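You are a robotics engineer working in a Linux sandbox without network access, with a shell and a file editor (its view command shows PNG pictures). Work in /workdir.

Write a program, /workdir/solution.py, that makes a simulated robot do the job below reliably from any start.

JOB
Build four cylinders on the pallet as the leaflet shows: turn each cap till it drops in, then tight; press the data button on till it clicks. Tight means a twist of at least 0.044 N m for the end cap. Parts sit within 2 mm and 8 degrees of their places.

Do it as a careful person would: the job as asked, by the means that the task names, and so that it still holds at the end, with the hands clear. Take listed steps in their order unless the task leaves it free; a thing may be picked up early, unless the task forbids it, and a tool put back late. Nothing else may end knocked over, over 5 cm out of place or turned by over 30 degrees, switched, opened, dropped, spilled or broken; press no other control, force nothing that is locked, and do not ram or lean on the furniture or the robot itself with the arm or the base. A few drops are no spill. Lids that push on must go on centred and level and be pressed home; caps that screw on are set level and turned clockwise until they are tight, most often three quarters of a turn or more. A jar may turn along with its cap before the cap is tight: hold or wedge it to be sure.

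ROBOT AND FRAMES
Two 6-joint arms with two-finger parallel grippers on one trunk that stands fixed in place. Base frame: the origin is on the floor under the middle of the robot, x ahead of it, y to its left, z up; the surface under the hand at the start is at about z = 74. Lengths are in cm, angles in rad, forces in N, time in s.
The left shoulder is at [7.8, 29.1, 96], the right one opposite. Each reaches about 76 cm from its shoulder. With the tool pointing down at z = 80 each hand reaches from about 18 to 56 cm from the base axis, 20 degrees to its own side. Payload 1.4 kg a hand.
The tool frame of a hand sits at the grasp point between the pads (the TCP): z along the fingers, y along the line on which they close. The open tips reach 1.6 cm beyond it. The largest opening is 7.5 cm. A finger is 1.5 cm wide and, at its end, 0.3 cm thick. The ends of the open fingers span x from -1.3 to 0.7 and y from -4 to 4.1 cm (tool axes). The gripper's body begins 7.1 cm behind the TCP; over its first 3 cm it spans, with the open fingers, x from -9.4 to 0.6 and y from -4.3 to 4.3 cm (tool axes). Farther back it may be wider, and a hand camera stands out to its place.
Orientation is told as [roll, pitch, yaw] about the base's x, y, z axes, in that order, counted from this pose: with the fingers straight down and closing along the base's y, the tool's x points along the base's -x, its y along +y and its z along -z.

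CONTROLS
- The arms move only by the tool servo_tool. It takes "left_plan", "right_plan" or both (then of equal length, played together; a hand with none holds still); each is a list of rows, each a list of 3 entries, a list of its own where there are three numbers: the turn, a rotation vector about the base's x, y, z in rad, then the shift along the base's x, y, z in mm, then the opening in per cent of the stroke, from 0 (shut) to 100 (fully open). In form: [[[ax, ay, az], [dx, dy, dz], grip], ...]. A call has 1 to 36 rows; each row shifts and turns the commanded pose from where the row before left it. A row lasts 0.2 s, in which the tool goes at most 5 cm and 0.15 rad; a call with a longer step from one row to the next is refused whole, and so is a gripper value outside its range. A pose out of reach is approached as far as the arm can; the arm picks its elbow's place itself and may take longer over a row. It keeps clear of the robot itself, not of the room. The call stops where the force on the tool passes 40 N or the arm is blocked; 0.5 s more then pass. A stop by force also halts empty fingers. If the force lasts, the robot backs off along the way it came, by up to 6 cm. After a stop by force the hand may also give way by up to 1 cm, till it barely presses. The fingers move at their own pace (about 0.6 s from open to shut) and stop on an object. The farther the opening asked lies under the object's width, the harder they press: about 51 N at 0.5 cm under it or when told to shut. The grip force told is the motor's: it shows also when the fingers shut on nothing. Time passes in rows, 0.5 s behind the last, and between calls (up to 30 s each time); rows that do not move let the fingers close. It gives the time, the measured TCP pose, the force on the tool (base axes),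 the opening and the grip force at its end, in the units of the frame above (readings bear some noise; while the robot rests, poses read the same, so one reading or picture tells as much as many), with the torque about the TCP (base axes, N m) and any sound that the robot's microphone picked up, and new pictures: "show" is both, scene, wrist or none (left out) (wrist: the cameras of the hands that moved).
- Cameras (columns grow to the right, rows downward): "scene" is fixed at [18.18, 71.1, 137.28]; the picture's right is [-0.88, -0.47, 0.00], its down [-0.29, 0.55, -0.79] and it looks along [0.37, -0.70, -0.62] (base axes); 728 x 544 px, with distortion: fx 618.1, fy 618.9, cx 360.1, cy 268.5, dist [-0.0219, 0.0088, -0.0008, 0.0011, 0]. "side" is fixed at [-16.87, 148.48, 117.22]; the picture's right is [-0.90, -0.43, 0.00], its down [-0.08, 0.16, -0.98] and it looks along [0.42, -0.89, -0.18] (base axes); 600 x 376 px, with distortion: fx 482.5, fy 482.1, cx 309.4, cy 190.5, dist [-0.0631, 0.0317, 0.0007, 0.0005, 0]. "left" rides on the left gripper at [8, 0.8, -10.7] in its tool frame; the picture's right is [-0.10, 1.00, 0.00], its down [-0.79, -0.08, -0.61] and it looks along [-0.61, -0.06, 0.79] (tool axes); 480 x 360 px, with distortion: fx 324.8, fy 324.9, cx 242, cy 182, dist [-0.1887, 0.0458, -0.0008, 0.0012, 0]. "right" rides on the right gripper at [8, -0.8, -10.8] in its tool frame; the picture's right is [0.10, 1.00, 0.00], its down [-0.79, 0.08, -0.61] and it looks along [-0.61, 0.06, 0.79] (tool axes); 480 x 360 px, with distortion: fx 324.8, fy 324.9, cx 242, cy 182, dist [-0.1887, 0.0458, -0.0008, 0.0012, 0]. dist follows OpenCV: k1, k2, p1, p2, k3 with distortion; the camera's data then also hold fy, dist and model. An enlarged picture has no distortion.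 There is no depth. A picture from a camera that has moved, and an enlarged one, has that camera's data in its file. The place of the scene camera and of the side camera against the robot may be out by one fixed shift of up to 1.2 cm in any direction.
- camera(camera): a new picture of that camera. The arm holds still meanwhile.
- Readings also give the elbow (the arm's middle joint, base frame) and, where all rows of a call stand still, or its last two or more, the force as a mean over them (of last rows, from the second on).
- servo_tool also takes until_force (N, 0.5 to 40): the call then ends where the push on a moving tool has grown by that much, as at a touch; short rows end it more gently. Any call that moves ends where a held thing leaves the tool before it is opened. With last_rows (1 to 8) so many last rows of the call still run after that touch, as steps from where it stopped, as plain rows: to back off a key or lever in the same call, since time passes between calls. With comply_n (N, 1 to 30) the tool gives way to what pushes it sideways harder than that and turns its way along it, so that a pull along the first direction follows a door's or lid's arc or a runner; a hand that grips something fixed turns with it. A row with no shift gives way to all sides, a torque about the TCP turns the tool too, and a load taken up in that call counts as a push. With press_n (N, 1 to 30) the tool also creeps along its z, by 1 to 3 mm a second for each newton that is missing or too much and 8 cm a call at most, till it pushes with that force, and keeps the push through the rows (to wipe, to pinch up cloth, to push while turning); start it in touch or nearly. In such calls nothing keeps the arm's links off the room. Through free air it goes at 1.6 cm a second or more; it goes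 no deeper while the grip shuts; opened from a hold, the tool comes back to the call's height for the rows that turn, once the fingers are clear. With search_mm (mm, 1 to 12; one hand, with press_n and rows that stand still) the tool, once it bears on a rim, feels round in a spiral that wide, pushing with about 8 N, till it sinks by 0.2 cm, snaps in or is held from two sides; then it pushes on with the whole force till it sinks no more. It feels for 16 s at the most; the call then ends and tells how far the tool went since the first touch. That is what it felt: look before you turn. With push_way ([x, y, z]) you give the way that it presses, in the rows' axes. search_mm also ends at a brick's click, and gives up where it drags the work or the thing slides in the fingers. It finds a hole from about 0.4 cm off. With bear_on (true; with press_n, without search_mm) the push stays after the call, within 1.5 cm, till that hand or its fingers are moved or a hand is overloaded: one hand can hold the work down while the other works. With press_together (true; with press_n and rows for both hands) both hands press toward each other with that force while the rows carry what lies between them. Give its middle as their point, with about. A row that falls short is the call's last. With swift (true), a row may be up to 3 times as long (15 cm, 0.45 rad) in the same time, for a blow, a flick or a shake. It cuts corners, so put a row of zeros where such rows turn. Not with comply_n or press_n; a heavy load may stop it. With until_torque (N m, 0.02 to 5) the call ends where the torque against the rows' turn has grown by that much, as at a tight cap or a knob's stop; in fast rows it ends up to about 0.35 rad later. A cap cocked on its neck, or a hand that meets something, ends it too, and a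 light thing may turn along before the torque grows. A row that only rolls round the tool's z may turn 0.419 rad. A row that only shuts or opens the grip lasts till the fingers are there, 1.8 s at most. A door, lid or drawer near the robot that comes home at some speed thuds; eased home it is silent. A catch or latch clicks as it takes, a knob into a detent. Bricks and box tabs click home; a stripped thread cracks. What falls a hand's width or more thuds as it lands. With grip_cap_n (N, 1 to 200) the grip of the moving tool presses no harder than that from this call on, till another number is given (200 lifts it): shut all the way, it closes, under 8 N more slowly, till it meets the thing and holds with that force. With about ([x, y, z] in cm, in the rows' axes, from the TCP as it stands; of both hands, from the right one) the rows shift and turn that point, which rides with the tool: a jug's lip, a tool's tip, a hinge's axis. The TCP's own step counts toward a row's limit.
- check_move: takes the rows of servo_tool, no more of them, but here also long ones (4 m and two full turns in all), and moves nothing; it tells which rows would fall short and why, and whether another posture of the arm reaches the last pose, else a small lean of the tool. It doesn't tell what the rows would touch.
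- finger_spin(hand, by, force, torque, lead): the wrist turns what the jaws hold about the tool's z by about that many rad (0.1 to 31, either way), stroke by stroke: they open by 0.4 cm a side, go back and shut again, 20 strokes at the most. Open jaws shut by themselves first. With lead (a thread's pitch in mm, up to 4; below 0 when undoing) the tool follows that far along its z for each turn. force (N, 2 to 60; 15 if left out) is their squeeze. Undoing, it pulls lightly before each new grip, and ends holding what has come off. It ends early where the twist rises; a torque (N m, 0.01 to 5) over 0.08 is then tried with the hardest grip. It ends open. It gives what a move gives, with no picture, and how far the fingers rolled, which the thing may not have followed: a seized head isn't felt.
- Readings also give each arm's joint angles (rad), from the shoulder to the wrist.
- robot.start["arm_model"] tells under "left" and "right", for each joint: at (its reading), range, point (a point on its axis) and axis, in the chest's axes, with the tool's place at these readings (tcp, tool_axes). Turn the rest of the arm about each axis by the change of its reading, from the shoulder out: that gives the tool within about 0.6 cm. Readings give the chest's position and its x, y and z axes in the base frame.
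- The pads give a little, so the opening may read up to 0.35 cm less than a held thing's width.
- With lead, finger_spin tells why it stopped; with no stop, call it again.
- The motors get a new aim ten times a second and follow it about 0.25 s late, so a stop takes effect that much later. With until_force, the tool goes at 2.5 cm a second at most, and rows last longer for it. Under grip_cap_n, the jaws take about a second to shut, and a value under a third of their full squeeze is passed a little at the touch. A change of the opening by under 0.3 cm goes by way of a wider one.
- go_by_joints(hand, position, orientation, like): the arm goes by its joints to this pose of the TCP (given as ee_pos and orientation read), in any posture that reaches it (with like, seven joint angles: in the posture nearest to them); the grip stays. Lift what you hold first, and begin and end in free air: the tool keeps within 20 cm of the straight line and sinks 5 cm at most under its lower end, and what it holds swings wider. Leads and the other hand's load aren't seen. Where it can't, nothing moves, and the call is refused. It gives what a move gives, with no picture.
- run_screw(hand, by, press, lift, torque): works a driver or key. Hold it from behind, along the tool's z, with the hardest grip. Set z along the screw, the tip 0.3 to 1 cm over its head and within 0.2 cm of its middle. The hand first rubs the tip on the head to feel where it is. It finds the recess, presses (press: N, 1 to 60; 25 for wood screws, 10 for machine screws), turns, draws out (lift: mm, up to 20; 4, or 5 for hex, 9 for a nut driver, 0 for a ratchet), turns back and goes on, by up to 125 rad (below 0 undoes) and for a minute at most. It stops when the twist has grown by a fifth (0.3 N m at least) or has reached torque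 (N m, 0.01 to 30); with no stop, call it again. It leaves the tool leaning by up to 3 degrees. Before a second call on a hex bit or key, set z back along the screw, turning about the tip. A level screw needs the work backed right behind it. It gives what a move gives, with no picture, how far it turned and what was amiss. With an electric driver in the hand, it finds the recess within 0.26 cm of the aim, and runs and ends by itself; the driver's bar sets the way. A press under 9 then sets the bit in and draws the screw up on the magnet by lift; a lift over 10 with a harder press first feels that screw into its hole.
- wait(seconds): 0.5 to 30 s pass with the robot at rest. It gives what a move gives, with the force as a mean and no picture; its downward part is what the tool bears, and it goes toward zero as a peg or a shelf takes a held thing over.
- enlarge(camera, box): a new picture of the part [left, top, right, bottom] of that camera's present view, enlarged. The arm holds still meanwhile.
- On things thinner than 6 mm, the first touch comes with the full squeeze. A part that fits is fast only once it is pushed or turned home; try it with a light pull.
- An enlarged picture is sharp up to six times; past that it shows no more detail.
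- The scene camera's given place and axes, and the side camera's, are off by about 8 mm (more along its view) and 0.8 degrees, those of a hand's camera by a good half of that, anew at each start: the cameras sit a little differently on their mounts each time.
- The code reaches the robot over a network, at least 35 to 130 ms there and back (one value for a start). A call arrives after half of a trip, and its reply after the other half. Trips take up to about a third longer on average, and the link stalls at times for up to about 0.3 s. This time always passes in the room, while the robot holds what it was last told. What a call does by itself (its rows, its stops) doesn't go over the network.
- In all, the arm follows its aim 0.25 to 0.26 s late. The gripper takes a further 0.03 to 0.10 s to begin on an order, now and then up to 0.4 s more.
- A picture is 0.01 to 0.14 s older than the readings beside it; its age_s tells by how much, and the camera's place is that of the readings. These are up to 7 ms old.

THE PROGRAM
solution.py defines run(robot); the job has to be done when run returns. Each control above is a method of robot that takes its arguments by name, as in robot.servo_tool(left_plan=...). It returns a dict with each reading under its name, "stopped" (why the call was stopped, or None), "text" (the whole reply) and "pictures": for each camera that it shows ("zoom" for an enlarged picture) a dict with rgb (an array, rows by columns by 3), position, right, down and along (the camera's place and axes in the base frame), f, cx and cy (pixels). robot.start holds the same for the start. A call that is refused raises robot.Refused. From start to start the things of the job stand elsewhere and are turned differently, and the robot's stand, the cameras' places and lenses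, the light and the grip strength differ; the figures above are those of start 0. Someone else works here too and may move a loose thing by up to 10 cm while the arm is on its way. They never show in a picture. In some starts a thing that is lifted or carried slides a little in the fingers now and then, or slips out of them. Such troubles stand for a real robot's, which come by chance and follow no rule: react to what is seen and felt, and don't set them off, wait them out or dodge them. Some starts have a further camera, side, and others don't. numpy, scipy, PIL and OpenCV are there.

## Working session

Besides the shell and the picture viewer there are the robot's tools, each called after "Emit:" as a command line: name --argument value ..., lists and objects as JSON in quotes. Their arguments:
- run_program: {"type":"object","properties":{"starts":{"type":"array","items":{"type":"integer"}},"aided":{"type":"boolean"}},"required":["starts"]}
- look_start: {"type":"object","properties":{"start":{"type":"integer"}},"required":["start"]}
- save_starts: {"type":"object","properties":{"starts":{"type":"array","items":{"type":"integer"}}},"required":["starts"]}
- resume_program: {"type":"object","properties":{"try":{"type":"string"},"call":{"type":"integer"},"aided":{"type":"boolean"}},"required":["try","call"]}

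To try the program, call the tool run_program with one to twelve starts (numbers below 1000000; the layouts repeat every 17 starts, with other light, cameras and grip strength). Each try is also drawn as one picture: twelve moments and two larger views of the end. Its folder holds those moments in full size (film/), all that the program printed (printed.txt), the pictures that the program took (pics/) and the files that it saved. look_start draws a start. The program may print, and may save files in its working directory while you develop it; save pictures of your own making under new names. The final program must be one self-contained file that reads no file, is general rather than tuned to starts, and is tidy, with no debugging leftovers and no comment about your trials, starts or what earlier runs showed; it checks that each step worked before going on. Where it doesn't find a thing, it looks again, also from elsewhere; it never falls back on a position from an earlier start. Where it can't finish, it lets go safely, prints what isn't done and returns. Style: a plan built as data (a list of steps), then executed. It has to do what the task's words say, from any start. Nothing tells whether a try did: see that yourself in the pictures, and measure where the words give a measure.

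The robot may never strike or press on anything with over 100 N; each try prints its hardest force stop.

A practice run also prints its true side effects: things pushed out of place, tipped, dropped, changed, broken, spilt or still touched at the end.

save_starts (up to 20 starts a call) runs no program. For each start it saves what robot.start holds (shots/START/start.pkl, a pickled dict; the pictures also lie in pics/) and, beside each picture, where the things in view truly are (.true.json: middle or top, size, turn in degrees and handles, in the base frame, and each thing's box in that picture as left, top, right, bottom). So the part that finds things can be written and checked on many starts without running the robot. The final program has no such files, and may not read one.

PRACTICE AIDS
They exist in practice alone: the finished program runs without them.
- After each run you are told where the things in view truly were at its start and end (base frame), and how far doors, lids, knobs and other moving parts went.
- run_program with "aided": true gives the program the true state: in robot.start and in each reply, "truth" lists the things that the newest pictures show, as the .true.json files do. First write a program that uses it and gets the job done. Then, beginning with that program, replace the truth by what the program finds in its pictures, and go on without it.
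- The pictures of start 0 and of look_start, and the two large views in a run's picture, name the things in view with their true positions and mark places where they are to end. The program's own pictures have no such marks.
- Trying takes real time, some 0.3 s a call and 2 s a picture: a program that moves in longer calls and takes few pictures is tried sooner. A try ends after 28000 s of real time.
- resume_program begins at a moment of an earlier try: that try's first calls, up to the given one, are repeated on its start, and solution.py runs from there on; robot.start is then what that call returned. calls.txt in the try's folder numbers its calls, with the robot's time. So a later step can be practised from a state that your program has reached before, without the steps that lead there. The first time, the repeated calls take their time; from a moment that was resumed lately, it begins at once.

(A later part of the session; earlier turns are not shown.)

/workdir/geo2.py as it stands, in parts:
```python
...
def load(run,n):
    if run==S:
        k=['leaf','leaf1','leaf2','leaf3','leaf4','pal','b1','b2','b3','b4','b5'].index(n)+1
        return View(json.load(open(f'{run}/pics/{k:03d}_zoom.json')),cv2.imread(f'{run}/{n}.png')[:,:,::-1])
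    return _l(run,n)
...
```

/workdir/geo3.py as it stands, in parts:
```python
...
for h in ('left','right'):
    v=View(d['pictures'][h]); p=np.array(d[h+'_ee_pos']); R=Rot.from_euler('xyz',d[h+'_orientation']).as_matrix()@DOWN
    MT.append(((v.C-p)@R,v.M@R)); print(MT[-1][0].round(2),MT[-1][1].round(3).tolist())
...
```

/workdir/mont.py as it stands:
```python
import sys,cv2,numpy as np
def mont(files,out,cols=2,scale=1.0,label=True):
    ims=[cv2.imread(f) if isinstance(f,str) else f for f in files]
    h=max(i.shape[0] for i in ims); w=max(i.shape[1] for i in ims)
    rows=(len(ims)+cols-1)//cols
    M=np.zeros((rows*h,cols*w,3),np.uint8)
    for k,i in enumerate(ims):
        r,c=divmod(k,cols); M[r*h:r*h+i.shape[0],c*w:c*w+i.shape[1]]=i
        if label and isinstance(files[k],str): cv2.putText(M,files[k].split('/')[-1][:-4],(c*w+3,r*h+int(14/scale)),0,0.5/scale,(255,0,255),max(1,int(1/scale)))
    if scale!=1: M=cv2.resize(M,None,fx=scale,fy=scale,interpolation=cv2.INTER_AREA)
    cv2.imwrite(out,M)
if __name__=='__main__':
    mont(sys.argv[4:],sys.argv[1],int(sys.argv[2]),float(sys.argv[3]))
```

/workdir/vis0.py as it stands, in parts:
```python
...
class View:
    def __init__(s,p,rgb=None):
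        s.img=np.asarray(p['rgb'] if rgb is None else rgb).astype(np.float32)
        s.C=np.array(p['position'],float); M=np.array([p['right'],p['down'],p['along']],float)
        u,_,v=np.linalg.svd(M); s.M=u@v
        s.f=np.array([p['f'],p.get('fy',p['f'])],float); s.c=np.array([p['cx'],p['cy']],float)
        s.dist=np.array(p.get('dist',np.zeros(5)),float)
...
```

View /workdir/view/a.png

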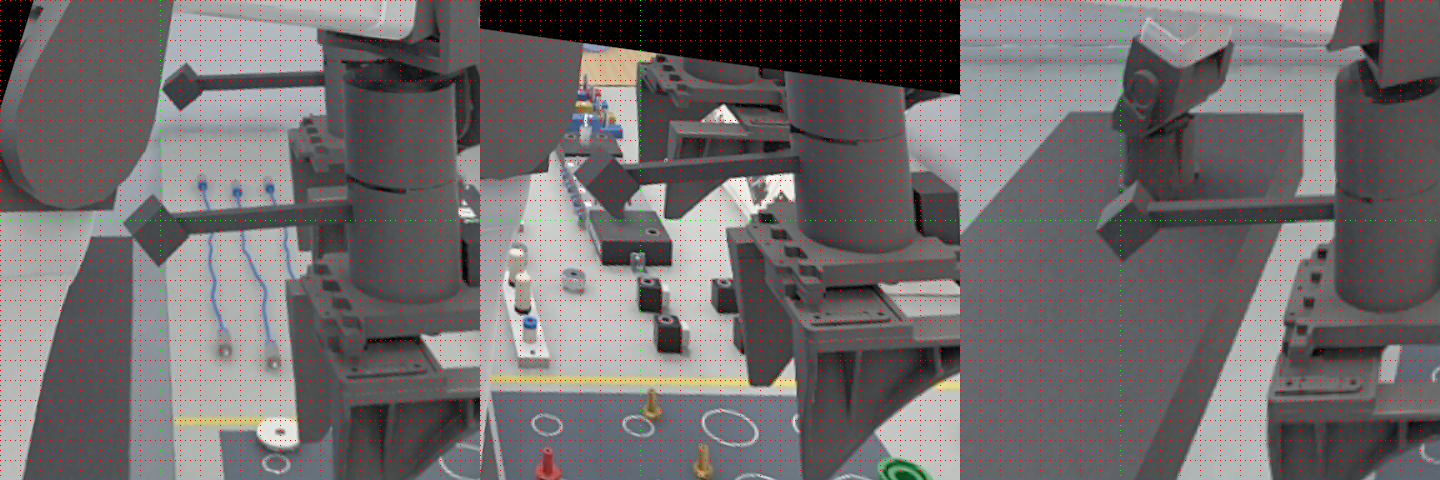

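```bash
mkdir -p /workdir/src && cd /workdir && cat > src/a_base.py <<'EOF'
"""Builds four cylinders on the workpiece pallet, in the order of the leaflet.

Every part and the pallet are found by fitting their outlines to enlarged pictures. The arms'
readings are only good for coarse moves, so each grasp and each fit is steered by the hand's own
camera, which sees the fingers, the held part and its place in one picture.

Lengths are in cm, angles in rad, in the robot's base frame.
"""
import itertools
from dataclasses import dataclass, field

import cv2
import numpy as np
from scipy.ndimage import gaussian_filter1d
from scipy.spatial import ConvexHull
from scipy.spatial.transform import Rotation

PI = np.pi
UP = np.array([0.0, 0.0, 1.0])
DOWNWARD = np.diag([-1.0, 1.0, -1.0])      # the tool's axes with the fingers straight down
TABLE = 74.0
WORK_AREA = ((16.5, 80.0), (-50.0, 50.0))

# The pallet, in its own frame: the origin is the foot of the pin, the label lies toward +x.
PLATE = 78.12
PLATE_HALF = (5.53, 8.2)
PLATE_CORNER = 0.98
LABEL = ((4.04, 5.53), (-1.885, 2.7))
POCKETS = ((3.29, 5.5), (-3.29, -5.5), (3.29, -5.5), (-3.29, 5.5))
POCKET_RADIUS = 2.047
POCKET_DEPTH = 0.5
PIN_HEIGHT = 0.78
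PIN = len(POCKETS)                         # the pin counts as the fifth place

# The hand, in the tool frame.
STROKE = 7.5
TIP_Z, TIP_NEAR, TIP_FAR = 1.6, 0.55, -0.65
LENS = 8.0, -10.8

# What the colour does across an edge, going outward: a gradient in RGB, or ANY.
ANY = np.zeros(3)
LIGHTER = np.full(3, 0.5)
DARKER = -LIGHTER


class Trouble(Exception):
    """A step did not go as it should."""


# ------------------------------------------------------------------------------------ geometry

def unit(v):
    return v / np.maximum(np.linalg.norm(v, axis=-1, keepdims=True), 1e-9)


def norm(v):
    return float(np.linalg.norm(v))


def wrap(angle):
    return (angle + PI) % (2 * PI) - PI


def rot(vector):
    return cv2.Rodrigues(np.asarray(vector, float))[0]


def rotvec(matrix):
    return Rotation.from_matrix(matrix).as_rotvec()


def heading(angle):
    return np.array([np.cos(angle), np.sin(angle), 0.0])


def bearing(v):
    return float(np.arctan2(v[1], v[0]))


def turn_onto(a, b):
    """The shortest rotation that takes the direction a to the direction b."""
    axis = np.cross(a, b)
    return rot(unit(axis) * np.arctan2(norm(axis), a @ b))


def tool_axes(yaw, lean):
    """Fingers that close level and point down, leaning away from the robot toward the yaw."""
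    return rot(UP * yaw) @ rot([0.0, -lean, 0.0]) @ DOWNWARD


def yaw_and_lean(axes):
    yaw = bearing(np.cross(axes[:, 1], UP))
    return yaw, float(np.arctan2(axes[:, 2] @ heading(yaw), -axes[2, 2]))


class Pose:
    """A rigid transform; `@` chains poses or maps points."""

    def __init__(self, p=(0.0, 0.0, 0.0), R=None):
        self.p = np.array(p, float)
        self.R = np.eye(3) if R is None else np.array(R, float)

    def __matmul__(self, other):
        if isinstance(other, Pose):
            return Pose(self.p + self.R @ other.p, self.R @ other.R)
        return np.asarray(other, float) @ self.R.T + self.p

    def inv(self):
        return Pose(-self.p @ self.R, self.R.T)

    def shifted(self, by):
        return Pose(self.p + by, self.R)

    def turned(self, rotation, about):
        return Pose(about + rotation @ (self.p - about), rotation @ self.R)

    @property
    def axis(self):
        return self.R[:, 2]

    @property
    def tilt(self):
        return float(np.arccos(np.clip(self.R[2, 2], -1.0, 1.0)))


def circle(radius, z, count=12):
    angles = np.arange(count) * 2 * PI / count
    return np.stack([radius * np.cos(angles), radius * np.sin(angles), np.full(count, z)], 1)


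def solid(points, margin=0.0):
    """The convex hull of the points, as rows [n, d] with n.x + d <= 0 inside."""
    planes = np.unique(ConvexHull(points).equations.round(5), axis=0)
    return planes - [0.0, 0.0, 0.0, margin]


def drum(pose, radius, low, high):
    """A cylinder about the pose's axis, as a solid."""
    normals = np.vstack([circle(1.0, 0.0, 16), UP, -UP]) @ pose.R.T
    reach = np.r_[np.full(16, radius), high, -low]
    return np.column_stack([normals, -normals @ pose.p - reach])


def hidden(points, eye, solids):
    """Which of the points lie behind or inside one of the solids, seen from the eye."""
    result = np.zeros(len(points), bool)
    for planes in solids:
        outside = points @ planes[:, :3].T + planes[:, 3]
        slope = (eye - points) @ planes[:, :3].T
        crossing = -outside / np.where(np.abs(slope) < 1e-9, 1e-9, slope)
        enters = np.where(slope < 0, crossing, 0.0).max(1).clip(0.0)
        leaves = np.where(slope >= 0, crossing, 1.0).min(1).clip(None, 1.0)
        result |= enters < leaves
    return result


# ------------------------------------------------------------------------------------ outlines
# An outline is an array of samples [point, tangent, outward, cue] in the thing's own frame.

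def arc(radius, z, cue, middle=0.0, half=PI, centre=(0.0, 0.0)):
    count = max(8, int(half / PI * (20 + 16 * radius)))
    angles = middle + half * ((2 * np.arange(count) + 1) / count - 1)
    outward = np.stack([np.cos(angles), np.sin(angles), np.zeros(count)], 1)
    return np.hstack([np.r_[centre, z] + radius * outward, np.cross(UP, outward), outward,
                      np.tile(cue, (count, 1))])


def segment(a, b, outward, cue, count=10):
    a, b = np.array(a, float), np.array(b, float)
    points = a + (np.arange(count)[:, None] + 0.5) / count * (b - a)
    return np.hstack([points, np.tile(np.r_[unit(b - a), outward, cue], (count, 1))])


def round_outline(edges, eye, centre=(0.0, 0.0, 0.0)):
    """The outline of a turned part; its near and far arcs and its flanks face the eye."""
    centre = np.array(centre, float)
    toward = bearing(eye - centre)
    pieces = []
    for where, radius, z, cue in edges:
        spread = np.arccos(min(radius / max(norm((eye - centre)[:2]), 1e-3), 0.95))
        if where == "flanks":
            for outward in (heading(toward + spread), heading(toward - spread)):
                pieces.append(segment(radius * outward + UP * z[0], radius * outward + UP * z[1],
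                                      outward, cue, int(4 + 4 * (z[1] - z[0]))))
        else:
            middle, half = {"ring": (0.0, PI), "near": (toward, 0.92 * spread),
                            "far": (toward + PI, 0.97 * (PI - spread))}[where]
            pieces.append(arc(radius, z, cue, middle, half))
    outline = np.vstack(pieces)
    outline[:, :3] += centre
    return outline


def coil_outline(count=150):
    radius, turns, low, high = 0.71, 4.0, 0.04, 1.56
    t = np.linspace(0.0, 1.0, count)
    angles = 2 * PI * turns * t
    outward = np.stack([np.cos(angles), np.sin(angles), np.zeros(count)], 1)
    tangent = np.cross(UP, outward) + UP * (high - low) / (2 * PI * turns * radius)
    return np.hstack([radius * outward + np.outer(low + (high - low) * t, UP), unit(tangent),
                      outward, np.zeros((count, 3))])


def pallet_outline(filled, eye):
    """The plate, its label, and each pocket or what stands in it."""
    (hx, hy), corner = PLATE_HALF, PLATE_CORNER
    pieces = []
    for s in (1, -1):
        pieces.append(segment([s * hx, corner - hy, 0], [s * hx, hy - corner, 0], [s, 0, 0], ANY, 30))
        pieces.append(segment([corner - hx, s * hy, 0], [hx - corner, s * hy, 0], [0, s, 0], ANY, 20))
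        for t in (1, -1):
            pieces.append(segment([s * hx, t * (hy - corner), 0], [s * (hx - corner), t * hy, 0],
                                  [s, t, 0], ANY, 5))
    for centre, parts in zip(POCKETS, filled):
        if not parts:
            pieces.append(arc(POCKET_RADIUS, 0.0, LIGHTER, centre=centre))
            continue
        edges = [("near", 2.02, POCKET_DEPTH, ANY), ("flanks", 2.0, (0.8, 2.3), ANY)]
        edges += ([("ring", 1.98, 2.78, DARKER)] if parts[-1] is CAP
                  else [("far", 1.98, 2.5, ANY), ("ring", 1.25, 2.3, DARKER)])
        pieces.append(round_outline(edges, eye, np.r_[centre, -POCKET_DEPTH]))
    return np.vstack(pieces)


def pallet_solids(pose, filled):
    """What stands on the pallet and hides its edges."""
    solids = [drum(pose @ Pose(np.r_[centre, 0.0]), 1.88, 0.0, 2.2 if parts[-1] is CAP else 1.7)
              for centre, parts in zip(POCKETS, filled) if parts]
    return solids + [drum(pose, 1.2, 0.0, 1.5)] * bool(filled[PIN])


def finger_corners(side, width):
    """One finger, as the corners of a convex body in the tool frame."""
    corners = np.array([[TIP_NEAR, 0, TIP_Z], [TIP_FAR, 0, TIP_Z], [TIP_NEAR, 0.29, TIP_Z],
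                        [TIP_FAR, 0.25, TIP_Z], [0.6, 0.76, -1.1], [-3.1, 0.3, -1.1],
                        [0.6, 0, -1.1], [-3.1, 0, -1.1]])
    root = np.array([[0.7, 0, -6.4], [0.7, 2.9, -6.4], [-8.0, 0, -6.4], [-8.0, 1.5, -6.4]])
    return [(body + [0, width / 2, 0]) * [1, side, 1]
            for body in (corners, np.vstack([corners[4:], root]))]


def finger_outline(width):
    pieces = []
    for s in (1, -1):
        y = s * width / 2
        tip, knee, root = (np.array(corner) for corner in (
            [TIP_NEAR, y + s * 0.29, TIP_Z], [0.6, y + s * 0.76, -1.1], [0.65, y + s * 1.76, -3.5]))
        pieces += [segment(tip + 0.1 * (knee - tip), knee + 0.1 * (tip - knee), [0, s, 0], LIGHTER, 16),
                   segment(knee + 0.1 * (root - knee), root, [0, s, 0], LIGHTER, 16),
                   segment([TIP_NEAR, y + s * 0.05, TIP_Z], [TIP_NEAR, y + s * 0.22, TIP_Z], UP, LIGHTER, 5)]
    return np.vstack(pieces)


# --------------------------------------------------------------------------------------- parts

@dataclass(eq=False)
class Kind:
    """A kind of part. Its own frame lies in the middle of its underside."""
    name: str
    radius: float
    height: float
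    width: float               # between the fingers
    bite: float                # how far the fingertips reach below its top
    squeeze: float             # N
    hue: tuple = None          # degrees
    edges: tuple = ()          # (where, radius, z, cue); none for the coil
    bodies: tuple = ()         # (radius, low, high) of what hides its own edges
    pallor: float = 0.4        # the least saturation of its colour

    def outline(self, eye):
        return round_outline(self.edges, eye) if self.edges else coil_outline()

    def solids(self, pose):
        return [drum(pose, *body) for body in self.bodies]

    def hull(self, pose, margin=0.0):
        return drum(pose, self.radius + margin, -margin, self.height + margin)


def barrel(name, hue, bore, boss, pallor):
    return Kind(name, 2.0, 2.5, 4.0, 1.2, 25.0, hue, pallor=pallor, edges=(
        ("flanks", 2.0, (0.2, 2.3), ANY), ("near", 2.0, 0.03, ANY), ("far", 1.99, 2.5, ANY),
        ("near", 2.0, 2.46, ANY), ("ring", boss, 2.31, DARKER), ("ring", bore, 2.28, LIGHTER)))


def piston(name, hue, radius):
    return Kind(name, radius, 2.2, 0.82, 0.75, 15.0, hue, bodies=((0.36, 0.5, 2.1),), edges=(
        ("flanks", 0.41, (0.7, 2.0), ANY), ("near", radius, 0.02, ANY), ("far", radius, 0.42, ANY),
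        ("ring", 0.159, 2.2, ANY), ("far", 0.352, 2.2, ANY)))


WIDE_BARREL = barrel("wide-bore barrel", (13, 31), 1.045, 1.274, 0.5)
NARROW_BARREL = barrel("narrow-bore barrel", (112, 162), 0.836, 1.224, 0.33)
LARGE_PISTON = piston("large piston", (-14, 11), 1.0)
SMALL_PISTON = piston("small piston", (30, 50), 0.8)
SPRING = Kind("spring", 0.75, 1.6, 1.5, 0.7, 8.0, (29, 50), pallor=0.17)
BUTTON = Kind("data button", 1.1, 1.33, 2.2, 0.8, 40.0, (46, 66), edges=(
    ("flanks", 1.1, (0.2, 1.1), ANY), ("near", 1.1, 0.02, ANY), ("far", 1.1, 1.22, ANY),
    ("ring", 0.6, 1.33, DARKER), ("ring", 0.696, 1.33, LIGHTER)))
CAP = Kind("end cap", 2.0, 0.8, 4.0, 0.3, 25.0, edges=(
    ("ring", 2.003, 0.8, DARKER), ("near", 2.0, 0.5, ANY), ("ring", 0.464, 0.8, LIGHTER)))
KINDS = (BUTTON, WIDE_BARREL, NARROW_BARREL, LARGE_PISTON, SMALL_PISTON, SPRING, CAP)
EOF
cat > src/b_vision.py <<'EOF'


# -------------------------------------------------------------------------------------- seeing

class Shot:
    """An enlarged picture, which has no distortion, and the pose of the camera that took it."""

    def __init__(self, picture, camera):
        self.rgb = np.asarray(picture["rgb"], np.float32)
        self.camera = camera
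        self.f = float(picture["f"])
        self.centre = np.array([picture["cx"], picture["cy"]], float)
        self.size = np.array(self.rgb.shape[1::-1])
        self.tones = None

    def project(self, points):
        seen = (np.asarray(points, float) - self.camera.p) @ self.camera.R
        return seen[..., :2] / np.maximum(seen[..., 2:], 1e-3) * self.f + self.centre

    def on_plane(self, pixel, z):
        """The point at height z that shows at the pixel; far away if the ray does not sink."""
        ray = self.camera.R @ np.r_[(np.asarray(pixel) - self.centre) / self.f, 1.0]
        return self.camera.p + ray * (z - self.camera.p[2]) / min(ray[2], -1e-3)

    def scale(self, point):
        """Pixels to the cm at the point."""
        return self.f / max((point - self.camera.p) @ self.camera.axis, 1.0)

    def shows(self, pixels, margin=4.0):
        return ((pixels > margin) & (pixels < self.size - 1 - margin)).all(-1)

    def colours(self):
        """Hue (degrees, -60 to 300), saturation and value, with the colour cast taken out."""
        if self.tones is None:
            rgb = cv2.GaussianBlur(self.rgb, (0, 0), 0.7)
            few = rgb[::4, ::4].reshape(-1, 3)
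            grey = few[(np.ptp(few, axis=1) < 0.16 * few.max(1)) & (few.max(1) > 90)]
            if len(grey) > 200:
                cast = np.median(grey, 0)
                rgb = rgb * np.clip(cast.mean() / cast, 0.94, 1.06).astype(np.float32)
            hue, saturation, value = cv2.split(cv2.cvtColor(rgb, cv2.COLOR_RGB2HSV))
            self.tones = (hue + 60) % 360 - 60, saturation, value
        return self.tones

    def wire(self, point):
        """A picture in which brass wire near the point stands out as ridges."""
        hue, saturation, value = self.colours()
        brass = np.sqrt(saturation * value) * 8 * np.exp(-((hue - 40) / 11) ** 4)
        brass *= np.clip(saturation / 0.25, 0, 1) ** 2
        thick = max(0.03 * self.scale(point), 0.7)
        return cv2.GaussianBlur(brass, (0, 0), thick) - cv2.GaussianBlur(brass, (0, 0), 2.5 * thick)

    def from_above(self, xs, ys, z):
        """The picture laid flat on a level plane: rows along x, columns along y."""
        grid = np.stack(np.broadcast_arrays(xs[:, None], ys[None, :], z), -1)
        pixels = self.project(grid)
        return sample(self.rgb, pixels), self.shows(pixels)


def sample(image, pixels):
    pixels = np.clip(pixels, -1e4, 1e4).astype(np.float32)
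    return cv2.remap(image, pixels[..., 0], pixels[..., 1], cv2.INTER_LINEAR,
                     borderMode=cv2.BORDER_REPLICATE)


def visible_part(shot, outline, pose, solids):
    """The samples that the shot shows: their points, pixels, outward normals and cues."""
    points = pose @ outline[:, :3]
    pixels = shot.project(points)
    along = unit(shot.project(points + 0.01 * outline[:, 3:6] @ pose.R.T) - pixels)
    normals = along[:, ::-1] * [1, -1]
    outward = shot.project(points + 0.01 * outline[:, 6:9] @ pose.R.T) - pixels
    normals *= np.where((outward * normals).sum(1) < 0, -1, 1)[:, None]
    keep = shot.shows(pixels) & ~hidden(points, shot.camera.p, solids)
    return points[keep], pixels[keep], normals[keep], outline[keep, 9:]


def edge_strength(gradient, cues):
    """How well colour gradients [sample, place, rgb] match the samples' cues."""
    return np.where(cues.any(1)[:, None], (gradient * cues[:, None]).sum(2),
                    0.8 * np.linalg.norm(gradient, axis=2))


def nearest_edges(image, pixels, normals, cues, reach):
    """How far along each normal the best edge (in a grey picture: ridge) lies; NaN for none."""
    steps = np.arange(-np.ceil(reach) - 3, np.ceil(reach) + 3.1, 0.5)
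    across = pixels[:, None] + steps[None, :, None] * normals[:, None]
    along = (normals[:, ::-1] * [1, -1])[:, None]
    profile = sum(sample(image, across + k * along) for k in (-1.5, 0.0, 1.5)) / 3
    if image.ndim == 2:
        strength = gaussian_filter1d(profile, 1.5, axis=1)
    else:
        strength = edge_strength(2 * gaussian_filter1d(profile, 2.0, axis=1, order=1), cues)
    before, here, after = strength[:, :-2], strength[:, 1:-1], strength[:, 2:]
    steps = steps[1:-1]
    peak = (here >= before) & (here > after) & (here > 1.6) & (np.abs(steps) <= reach)
    score = np.where(peak, np.sqrt(np.abs(here)) * np.exp(-1.5 * (steps / reach) ** 2), 0.0)
    best = np.arange(len(pixels)), score.argmax(1)
    bend = np.minimum(before[best] - 2 * here[best] + after[best], -1e-6)
    found = steps[best[1]] + 0.25 * (before[best] - after[best]) / bend
    return np.where(score[best] > 0, found, np.nan)


@dataclass
class Match:
    """A fitted pose; `quality` is the share of the visible outline that lies on edges."""
    pose: Pose
    quality: float = 0.0
    samples: int = 0

    def good(self, least=0.55):
        return self.quality >= least and self.samples >= 25


def fit(views, start, prior, spread, reach):
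    """Pulls outlines onto the edges in pictures.

    A view is (shot, image, outline_for(eye), solids_for(pose)). The pose is kept near the prior
    by `spread`: three lengths and three angles in the thing's own axes. `reach` is in cm.
    """
    pose, weight = start, np.asarray(spread, float) ** -2
    for share in (1.0, 1.0, 0.6, 0.4, 0.25, 0.0, 0.0, None):
        rows, misses, reaches = [], [], []
        for shot, image, outline_for, solids_for in views:
            points, pixels, normals, cues = visible_part(
                shot, outline_for(pose.inv() @ shot.camera.p), pose, solids_for(pose))
            if len(points) < 8:
                continue
            span = max(2.5, (share or 0.0) * reach * shot.scale(pose.p))
            motions = [np.broadcast_to(a, points.shape) for a in pose.R.T]
            motions += [np.cross(a, points - pose.p) for a in pose.R.T]
            rows.append(np.stack([((shot.project(points + 1e-3 * m) - pixels) * normals).sum(1)
                                  for m in motions], 1) * 1e3)
            misses.append(nearest_edges(image, pixels, normals, cues, span))
            reaches.append(np.full(len(points), span))
        if not rows:
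            return Match(start)
        slopes, miss, span = np.vstack(rows), np.concatenate(misses), np.concatenate(reaches)
        found, miss = np.isfinite(miss), np.nan_to_num(miss)
        if share is None:
            return Match(pose, float((found & (np.abs(miss) < 1.1)).mean()), len(miss))
        off = np.r_[(pose.p - prior.p) @ pose.R, rotvec(prior.R.T @ pose.R)]
        step = np.zeros(6)
        for tight in (1.0, 0.5, 0.33, 0.25):
            noise = np.maximum(tight * span, 0.7)
            trust = found / (1 + ((miss - slopes @ step) / noise) ** 2) ** 2 / noise ** 2
            trust *= min(1.0, 120 / len(miss))
            step = np.linalg.solve(slopes.T @ (slopes * trust[:, None]) + np.diag(weight),
                                   slopes.T @ (trust * miss) - weight * off)
        pose = pose @ Pose(step[:3], rot(step[3:]))


def best_shift(shot, image, outline, pose, solids, radius):
    """Slides the outline over the picture; returns its best score and the pose that goes with it."""
    _, pixels, normals, cues = visible_part(shot, outline, pose, solids)
    if len(pixels) < 8:
        return 0.0, pose
    scale = shot.scale(pose.p)
    pace = max(1.0, 0.035 * scale, radius * scale / 22)
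    steps = np.arange(-np.ceil(radius * scale / pace), np.ceil(radius * scale / pace) + 1) * pace
    shifts = np.stack(np.meshgrid(steps, steps), -1).reshape(-1, 2)
    places = pixels[:, None] + shifts[None]
    if image.ndim == 2:
        strength = sample(image, places)
    else:
        soft = cv2.GaussianBlur(image, (0, 0), 0.6 * pace)
        aside = pace * normals[:, None]
        strength = edge_strength(sample(soft, places + aside) - sample(soft, places - aside), cues)
    score = (strength / (np.abs(strength) + 14.0)).mean(0)
    score -= 0.03 * (shifts ** 2).sum(1) / steps[-1] ** 2
    return float(score.max()), pose.shifted(shot.camera.R[:, :2] @ shifts[score.argmax()] / scale)


def fit_part(shot, kind, guess, spread, radius, solids=()):
    """Fits a part that lies within `radius` of the guess, as the shot sees it."""
    image = shot.rgb if kind.edges else shot.wire(guess.p)
    spins = [0.0] if kind.edges or radius < 0.25 else np.arange(12) * PI / 6
    outline = kind.outline(guess.inv() @ shot.camera.p)
    starts = [best_shift(shot, image, outline, guess @ Pose(R=rot(UP * spin)),
                         kind.solids(guess) + list(solids), radius) for spin in spins]
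    view = shot, image, kind.outline, lambda pose: kind.solids(pose) + list(solids)
    matches = [fit([view], start, Pose(guess.p, start.R), spread, 0.14 if kind.edges else 0.1)
               for _, start in sorted(starts, key=lambda s: -s[0])[:3]]
    return max(matches, key=lambda match: match.quality)


def fit_pallet(shots, filled, guess, spread, reach, solids=()):
    views = [(shot, shot.rgb, lambda eye: pallet_outline(filled, eye),
              lambda pose: pallet_solids(pose, filled) + list(solids)) for shot in shots]
    return fit(views, guess, guess, spread, reach)


def ring_scores(shot, xs, ys, z, radius, cue):
    """For each point of a level plane, how much of a circle about it is an edge (0 to 1).

    The cue is 1 where the outside is the lighter, -1 where it is the darker, 0 for any change.
    """
    pace = xs[1] - xs[0]
    flat, shown = shot.from_above(xs, ys, z)
    flat = cv2.GaussianBlur(flat, (0, 0), 0.9)
    slope = cv2.Sobel(flat, -1, 0, 1) + 1j * cv2.Sobel(flat, -1, 1, 0)
    slope = slope.mean(2) if cue else (slope ** 2).mean(2)
    slope *= shown / (np.abs(slope) + (14.0 if cue else 400.0))
    offsets = np.arange(-int(radius / pace) - 3, int(radius / pace) + 4) * pace
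    around = offsets[:, None] + 1j * offsets[None, :]
    band = np.exp(-((np.abs(around) - radius) / pace) ** 2)
    kernel = band / band.sum() * np.exp(1j * np.angle(around) * (1 if cue else 2)) * (cue or 1)
    return sum(cv2.filter2D(part(slope).astype(np.float32), -1, part(kernel).astype(np.float32),
                            borderType=cv2.BORDER_CONSTANT) for part in (np.real, np.imag))


def peaks(scores, apart, least, most):
    """The places of the highest local maxima."""
    top = (scores >= cv2.dilate(scores, np.ones((apart, apart)))) & (scores > least)
    places = np.argwhere(top)
    chosen = []
    for place in places[np.argsort(-scores[top])]:
        if all(np.abs(place - other).max() > apart // 2 for other in chosen):
            chosen.append(place)
        if len(chosen) == most:
            break
    return chosen


def pallet_candidates(shot, filled, area, most=4):
    """Poses within the area at which the four pockets, or what is in them, match the picture."""
    pace, rim = 0.15, 60
    xs, ys = (np.arange(low - rim * pace, high + rim * pace, pace) for low, high in area)
    looks = [(PLATE, POCKET_RADIUS, 1) if not parts
             else (PLATE - POCKET_DEPTH + 2.8, 2.0, -1) if parts[-1] is CAP
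             else (PLATE - POCKET_DEPTH + 2.5, 1.95, 0) for parts in filled[:PIN]]
    rings = {}
    for look in set(looks):
        scores = ring_scores(shot, xs, ys, *look)
        rings[look] = cv2.dilate(scores, np.ones((5, 5))) + 0.2 * cv2.blur(scores, (3, 3))
    best = np.full((len(xs) - 2 * rim, len(ys) - 2 * rim), -9.0, np.float32)
    yaws = np.zeros_like(best)
    for yaw in np.arange(0.0, 2 * PI, 0.04):
        total = 0.0
        for look, centre in zip(looks, POCKETS):
            i, j = (rim + (rot(UP * yaw) @ np.r_[centre, 0.0])[:2] / pace).round().astype(int)
            total = total + rings[look][i:i + best.shape[0], j:j + best.shape[1]]
        yaws[total > best] = yaw
        best = np.maximum(best, total)
    return [Pose([xs[i + rim], ys[j + rim], PLATE], rot(UP * yaws[i, j]))
            for i, j in peaks(best, 13, 0.7, most)]


def in_work_area(point):
    return all(low < value < high for value, (low, high) in zip(point, WORK_AREA))


def cap_candidates(shot, area):
    pace = 0.1
    xs, ys = (np.arange(low - 2.5, high + 2.5, pace) for low, high in area)
    z = TABLE + CAP.height
    rims = cv2.dilate(ring_scores(shot, xs, ys, z, 1.97, -1), np.ones((3, 3)))
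    holes = cv2.dilate(ring_scores(shot, xs, ys, z, 0.45, 1), np.ones((5, 5)))
    return [np.array([xs[i], ys[j], TABLE]) for i, j in peaks(np.minimum(rims, holes), 25, 0.33, 8)]


def candidates(shot, kind, area=WORK_AREA):
    """Places on the table within the area where the picture suggests a part of this kind."""
    if kind is CAP:
        return cap_candidates(shot, area)
    hue, saturation, value = shot.colours()
    mask = ((hue > kind.hue[0]) & (hue < kind.hue[1]) & (saturation > kind.pallor)
            & (value * saturation > 14)).astype(np.uint8)
    middle = TABLE + 0.45 * kind.height
    scale = shot.scale(shot.on_plane(shot.size * [0.5, 0.3], middle))
    gap = int(0.25 * scale) * 2 + 1
    mask = cv2.morphologyEx(mask, cv2.MORPH_CLOSE, cv2.getStructuringElement(cv2.MORPH_ELLIPSE, (gap, gap)))
    if kind in (BUTTON, SPRING):       # their colour is near that of the tape on the table
        depth = cv2.distanceTransform(mask, cv2.DIST_L2, 5)
        spots = [(place[::-1], depth[tuple(place)] ** 2 * PI)
                 for place in peaks(depth, int(kind.radius * scale) * 2 + 1, 0.3 * kind.radius * scale, 30)]
    else:
        _, _, stats, centres = cv2.connectedComponentsWithStats(mask)
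        spots = zip(centres[1:], stats[1:, cv2.CC_STAT_AREA])
    places = []
    for pixel, size in spots:
        point = shot.on_plane(pixel, middle)
        share = size / (PI * (kind.radius * shot.scale(point)) ** 2)
        if ((0.5 if kind is BUTTON else 0.3) < share < 2.8
                and all(low < value < high for value, (low, high) in zip(point, area))):
            places.append(np.r_[point[:2], TABLE])
    return places


def has_its_colour(shot, kind, pose):
    """Whether the part's top, where it is fitted, has the colour of its kind."""
    if kind is SPRING:
        points = coil_outline()[:, :3]
    else:
        radius, z = {CAP: (1.2, 0.8), BUTTON: (0.85, 1.33), WIDE_BARREL: (1.87, 2.5),
                     NARROW_BARREL: (1.87, 2.5)}.get(kind, (0.7 * kind.radius, 0.42))
        points = circle(radius, z, 24)
    pixels = shot.project(pose @ points)[None]
    hue, saturation, value = (sample(tone, pixels)[0] for tone in shot.colours())
    if kind is CAP:
        around = sample(shot.colours()[2], shot.project(pose @ circle(2.9, 0.0, 24))[None])
        return bool(np.median(saturation) < 0.2 and np.median(value) > np.percentile(around, 40))
    return bool(((hue > kind.hue[0] - 3) & (hue < kind.hue[1] + 3)
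                 & (saturation > 0.8 * kind.pallor)).mean() > 0.45)


class Eye:
    """A camera that takes enlarged pictures. Its pose is put right by level things that it sees."""

    def __init__(self, robot, name):
        picture = robot.start["pictures"][name]
        self.robot, self.name = robot, name
        u, _, v = np.linalg.svd(np.array([picture[a] for a in ("right", "down", "along")]).T)
        self.camera = Pose(picture["position"], u @ v)
        self.f = float(picture["f"])
        self.centre = np.array([picture["cx"], picture["cy"]], float)
        self.bulge = np.array(picture.get("dist", np.zeros(2)))[:2]
        self.size = np.array(np.shape(picture["rgb"])[1::-1], float)

    def enlarge(self, middle, width):
        half = self.size / 2 * np.clip(width / self.size[0], 1 / 6, 1.0)
        middle = np.clip(middle, half, self.size - half)
        box = [int(round(value)) for value in np.r_[middle - half, middle + half]]
        return Shot(self.robot.enlarge(camera=self.name, box=box)["pictures"]["zoom"], self.camera)

    def pixel(self, point):
        seen = self.camera.inv() @ point
        flat = seen[:2] / max(seen[2], 1.0)
        square = min(flat @ flat, 1.5)
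        return self.centre + self.f * flat * (1 + self.bulge[0] * square + self.bulge[1] * square ** 2)

    def look(self, point=None, span=None):
        """The whole view, or the part of it that is `span` cm wide about the point."""
        if point is None:
            return self.enlarge(self.size / 2, self.size[0])
        return self.enlarge(self.pixel(point), span * self.f / norm(point - self.camera.p))

    def solids(self):
        """What of the robot itself hides the view."""
        return []

    def level(self, seen, z):
        """Takes note that a thing seen at this pose stands upright at z; returns its true pose."""
        turn = turn_onto(seen.axis, UP)
        change = Pose().turned(turn, seen.p).shifted(UP * (z - seen.p[2]))
        self.camera = change @ self.camera
        return change @ seen

    def find_pallet(self, shot, filled, area):
        """The best match of the pallet within the area."""
        best = Match(Pose())
        for guess in pallet_candidates(shot, filled, area):
            close = self.look(guess.p, 27.0) if shot.scale(guess.p) < 12 else shot
            for _ in range(2):
                match = fit_pallet([close], filled, guess, [1, 1, 1.5, 0.06, 0.06, 0.06], 0.45, self.solids())
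                guess = match.pose
            if match.samples > 80 and match.quality > best.quality:
                best = match
            if best.good(0.6):
                break
        return best

    def examine(self, shot, kind, place, slack):
        """The match of a part that stands about at this place on the table, or None."""
        if shot.scale(place) < 24 / kind.radius or not shot.shows(shot.project(place), 2.5 * shot.scale(place)):
            shot = self.look(place + UP * kind.height / 2, 3.5 + 2.6 * kind.radius)
        match = fit_part(shot, kind, Pose(place), [slack, slack, slack, 0.04, 0.04, 1.0], 0.6, self.solids())
        if not match.good(0.75):
            again = fit_part(shot, kind, match.pose, [slack, slack, slack, 0.04, 0.04, 1.0], 0.3, self.solids())
            match = max(match, again, key=lambda m: m.quality)
        upright = match.pose.tilt < 0.15 and abs(match.pose.p[2] - TABLE) < 2 * slack
        return match if match.good() and upright and has_its_colour(shot, kind, match.pose) else None
EOF
cat > offline.py <<'EOF'
"""helpers to use src/ offline"""
import glob,json,pickle,os
src=''.join(open(f).read() for f in sorted(glob.glob('/workdir/src/[a-z]_*.py')))
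exec(compile(src,'src','exec'))
def pic(run,n):
    f=glob.glob(f'{run}/pics/{n:03d}_*.json')[0]; p=json.load(open(f)); p['rgb']=cv2.imread(f[:-4]+'png')[:,:,::-1]; return p
def campose(p):
    u,_,v=np.linalg.svd(np.array([p[a] for a in ('right','down','along')]).T); return Pose(p['position'],u@v)
def draw(shot,outline,pose,solids=(),image=None,k=2):
    im=cv2.resize(shot.rgb,None,fx=k,fy=k).astype(np.uint8)[:,:,::-1].copy()
    pts,px,n,c=visible_part(shot,outline,pose,solids)
    if len(px):
        d=nearest_edges(shot.rgb if image is None else image,px,n,c,2.5)
        for a,e in zip(px,d): cv2.circle(im,tuple(int(q) for q in (a*k+(k-1)/2).round()),k,(255,255,0) if abs(e)<1.1 else (255,0,255),-1)
    return im
EOF
cat > t1.py <<'EOF'
from offline import *
import time
A='runs/007_start9'; L={l['tag']:l for l in pickle.load(open(A+'/log.pkl','rb'))}
ims=[]
for i,k in enumerate([WIDE_BARREL,LARGE_PISTON,NARROW_BARREL,SMALL_PISTON,CAP,SPRING,BUTTON]):
    for j in (0,1):
        p=dict(L[f'p{i}_{j}']['pic']); p['rgb']=cv2.imread(f'{A}/p{i}_{j}.png')[:,:,::-1]; s=Shot(p,campose(p)); t=time.time()
        C=candidates(s,k)
        for c in C[:1]:
            m=fit_part(s,k,Pose(c),[1,1,1,.04,.04,1],0.6); print(k.name,len(C),c.round(2),m.pose.p.round(2),np.degrees(m.pose.axis[:2]).round(1),round(m.quality,2),m.samples,has_its_colour(s,k,m.pose),round(time.time()-t,2))
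            if k is SPRING: ims.append(draw(s,k.outline(0),m.pose,image=s.wire(m.pose.p)))
        if not C: print(k.name,'none')
from mont import mont
mont(ims,'view/a.png',2,0.6)
EOF
python3 t1.py
```

```text
wide-bore barrel 2 [37.46 26.42 74.  ] [37.4  26.5  73.66] [ 1.1 -1.9] 0.96 167 True 0.04
wide-bore barrel 2 [37.79 26.37 74.  ] [37.76 26.41 73.43] [ 0.9 -0.9] 0.95 148 True 0.05
large piston 1 [27.9  19.52 74.  ] [28.24 19.3  73.44] [-0.2 -1.1] 0.93 85 True 0.04
large piston 1 [27.93 19.36 74.  ] [28.57 19.   73.4 ] [-0.1 -0.8] 0.9 68 True 0.04
narrow-bore barrel 1 [44.06 19.76 74.  ] [44.06 19.81 73.86] [ 0.1 -1.4] 0.89 161 True 0.05
narrow-bore barrel 1 [44.54 19.55 74.  ] [44.38 19.65 73.57] [ 0.6 -1. ] 0.87 144 True 0.05
small piston 1 [23.13 17.84 74.  ] [23.4  17.59 73.49] [-0.7 -0.6] 0.9 77 True 0.04
small piston 1 [23.35 17.65 74.  ] [23.7  17.39 73.37] [-0.1 -0.7] 0.98 62 True 0.04
end cap 1 [ 41.1 -18.   74. ] [ 40.97 -17.97  74.6 ] [2.1 2. ] 0.98 93 True 0.34
end cap 1 [ 40.6 -18.2  74. ] [ 40.82 -18.11  73.92] [1.3 2.4] 1.0 49 True 0.28
spring none
spring 1 [ 40.66 -27.03  74.  ] [ 40.25 -27.12  74.48] [1.9 1.1] 0.27 150 True 0.1
data button 1 [23.79 -7.66 74.  ] [23.59 -7.92 74.64] [0.6 2.3] 0.98 108 True 0.05
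data button 1 [23.84 -7.78 74.  ] [23.6  -8.21 74.05] [-0.1  2.6] 1.0 52 True 0.05
```

View /workdir/view/a.png

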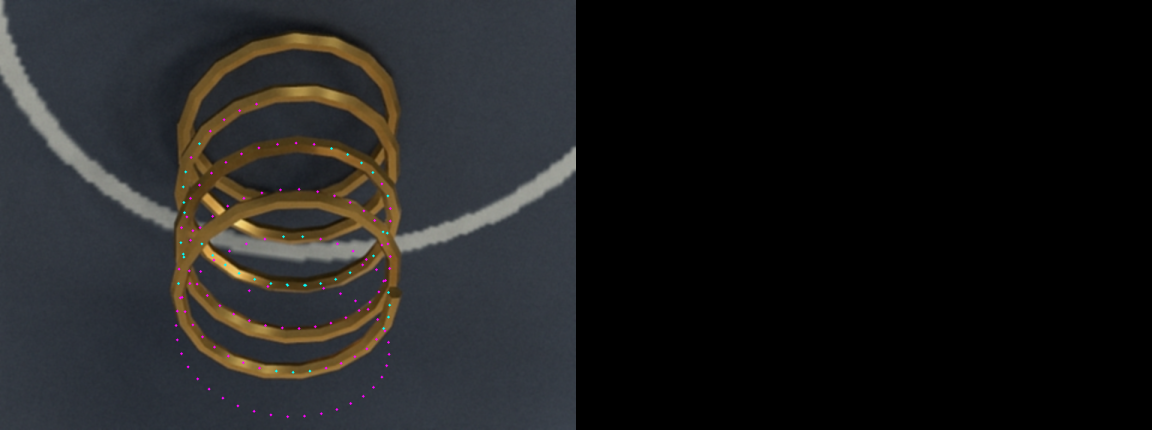

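```bash
cd /workdir; ls; wc -l src/*
```

```text
an1.py
e1.py
e2.py
e3.py
e4.py
e5.py
explib.py
fit0.py
geo1.py
geo2.py
geo3.py
geo4.py
kin.py
mont.py
offline.py
pics
runs
shots
showlog.py
solution.py
src
start0
t1.py
view
vis0.py
  302 src/a_base.py
  372 src/b_vision.py
  674 total
```

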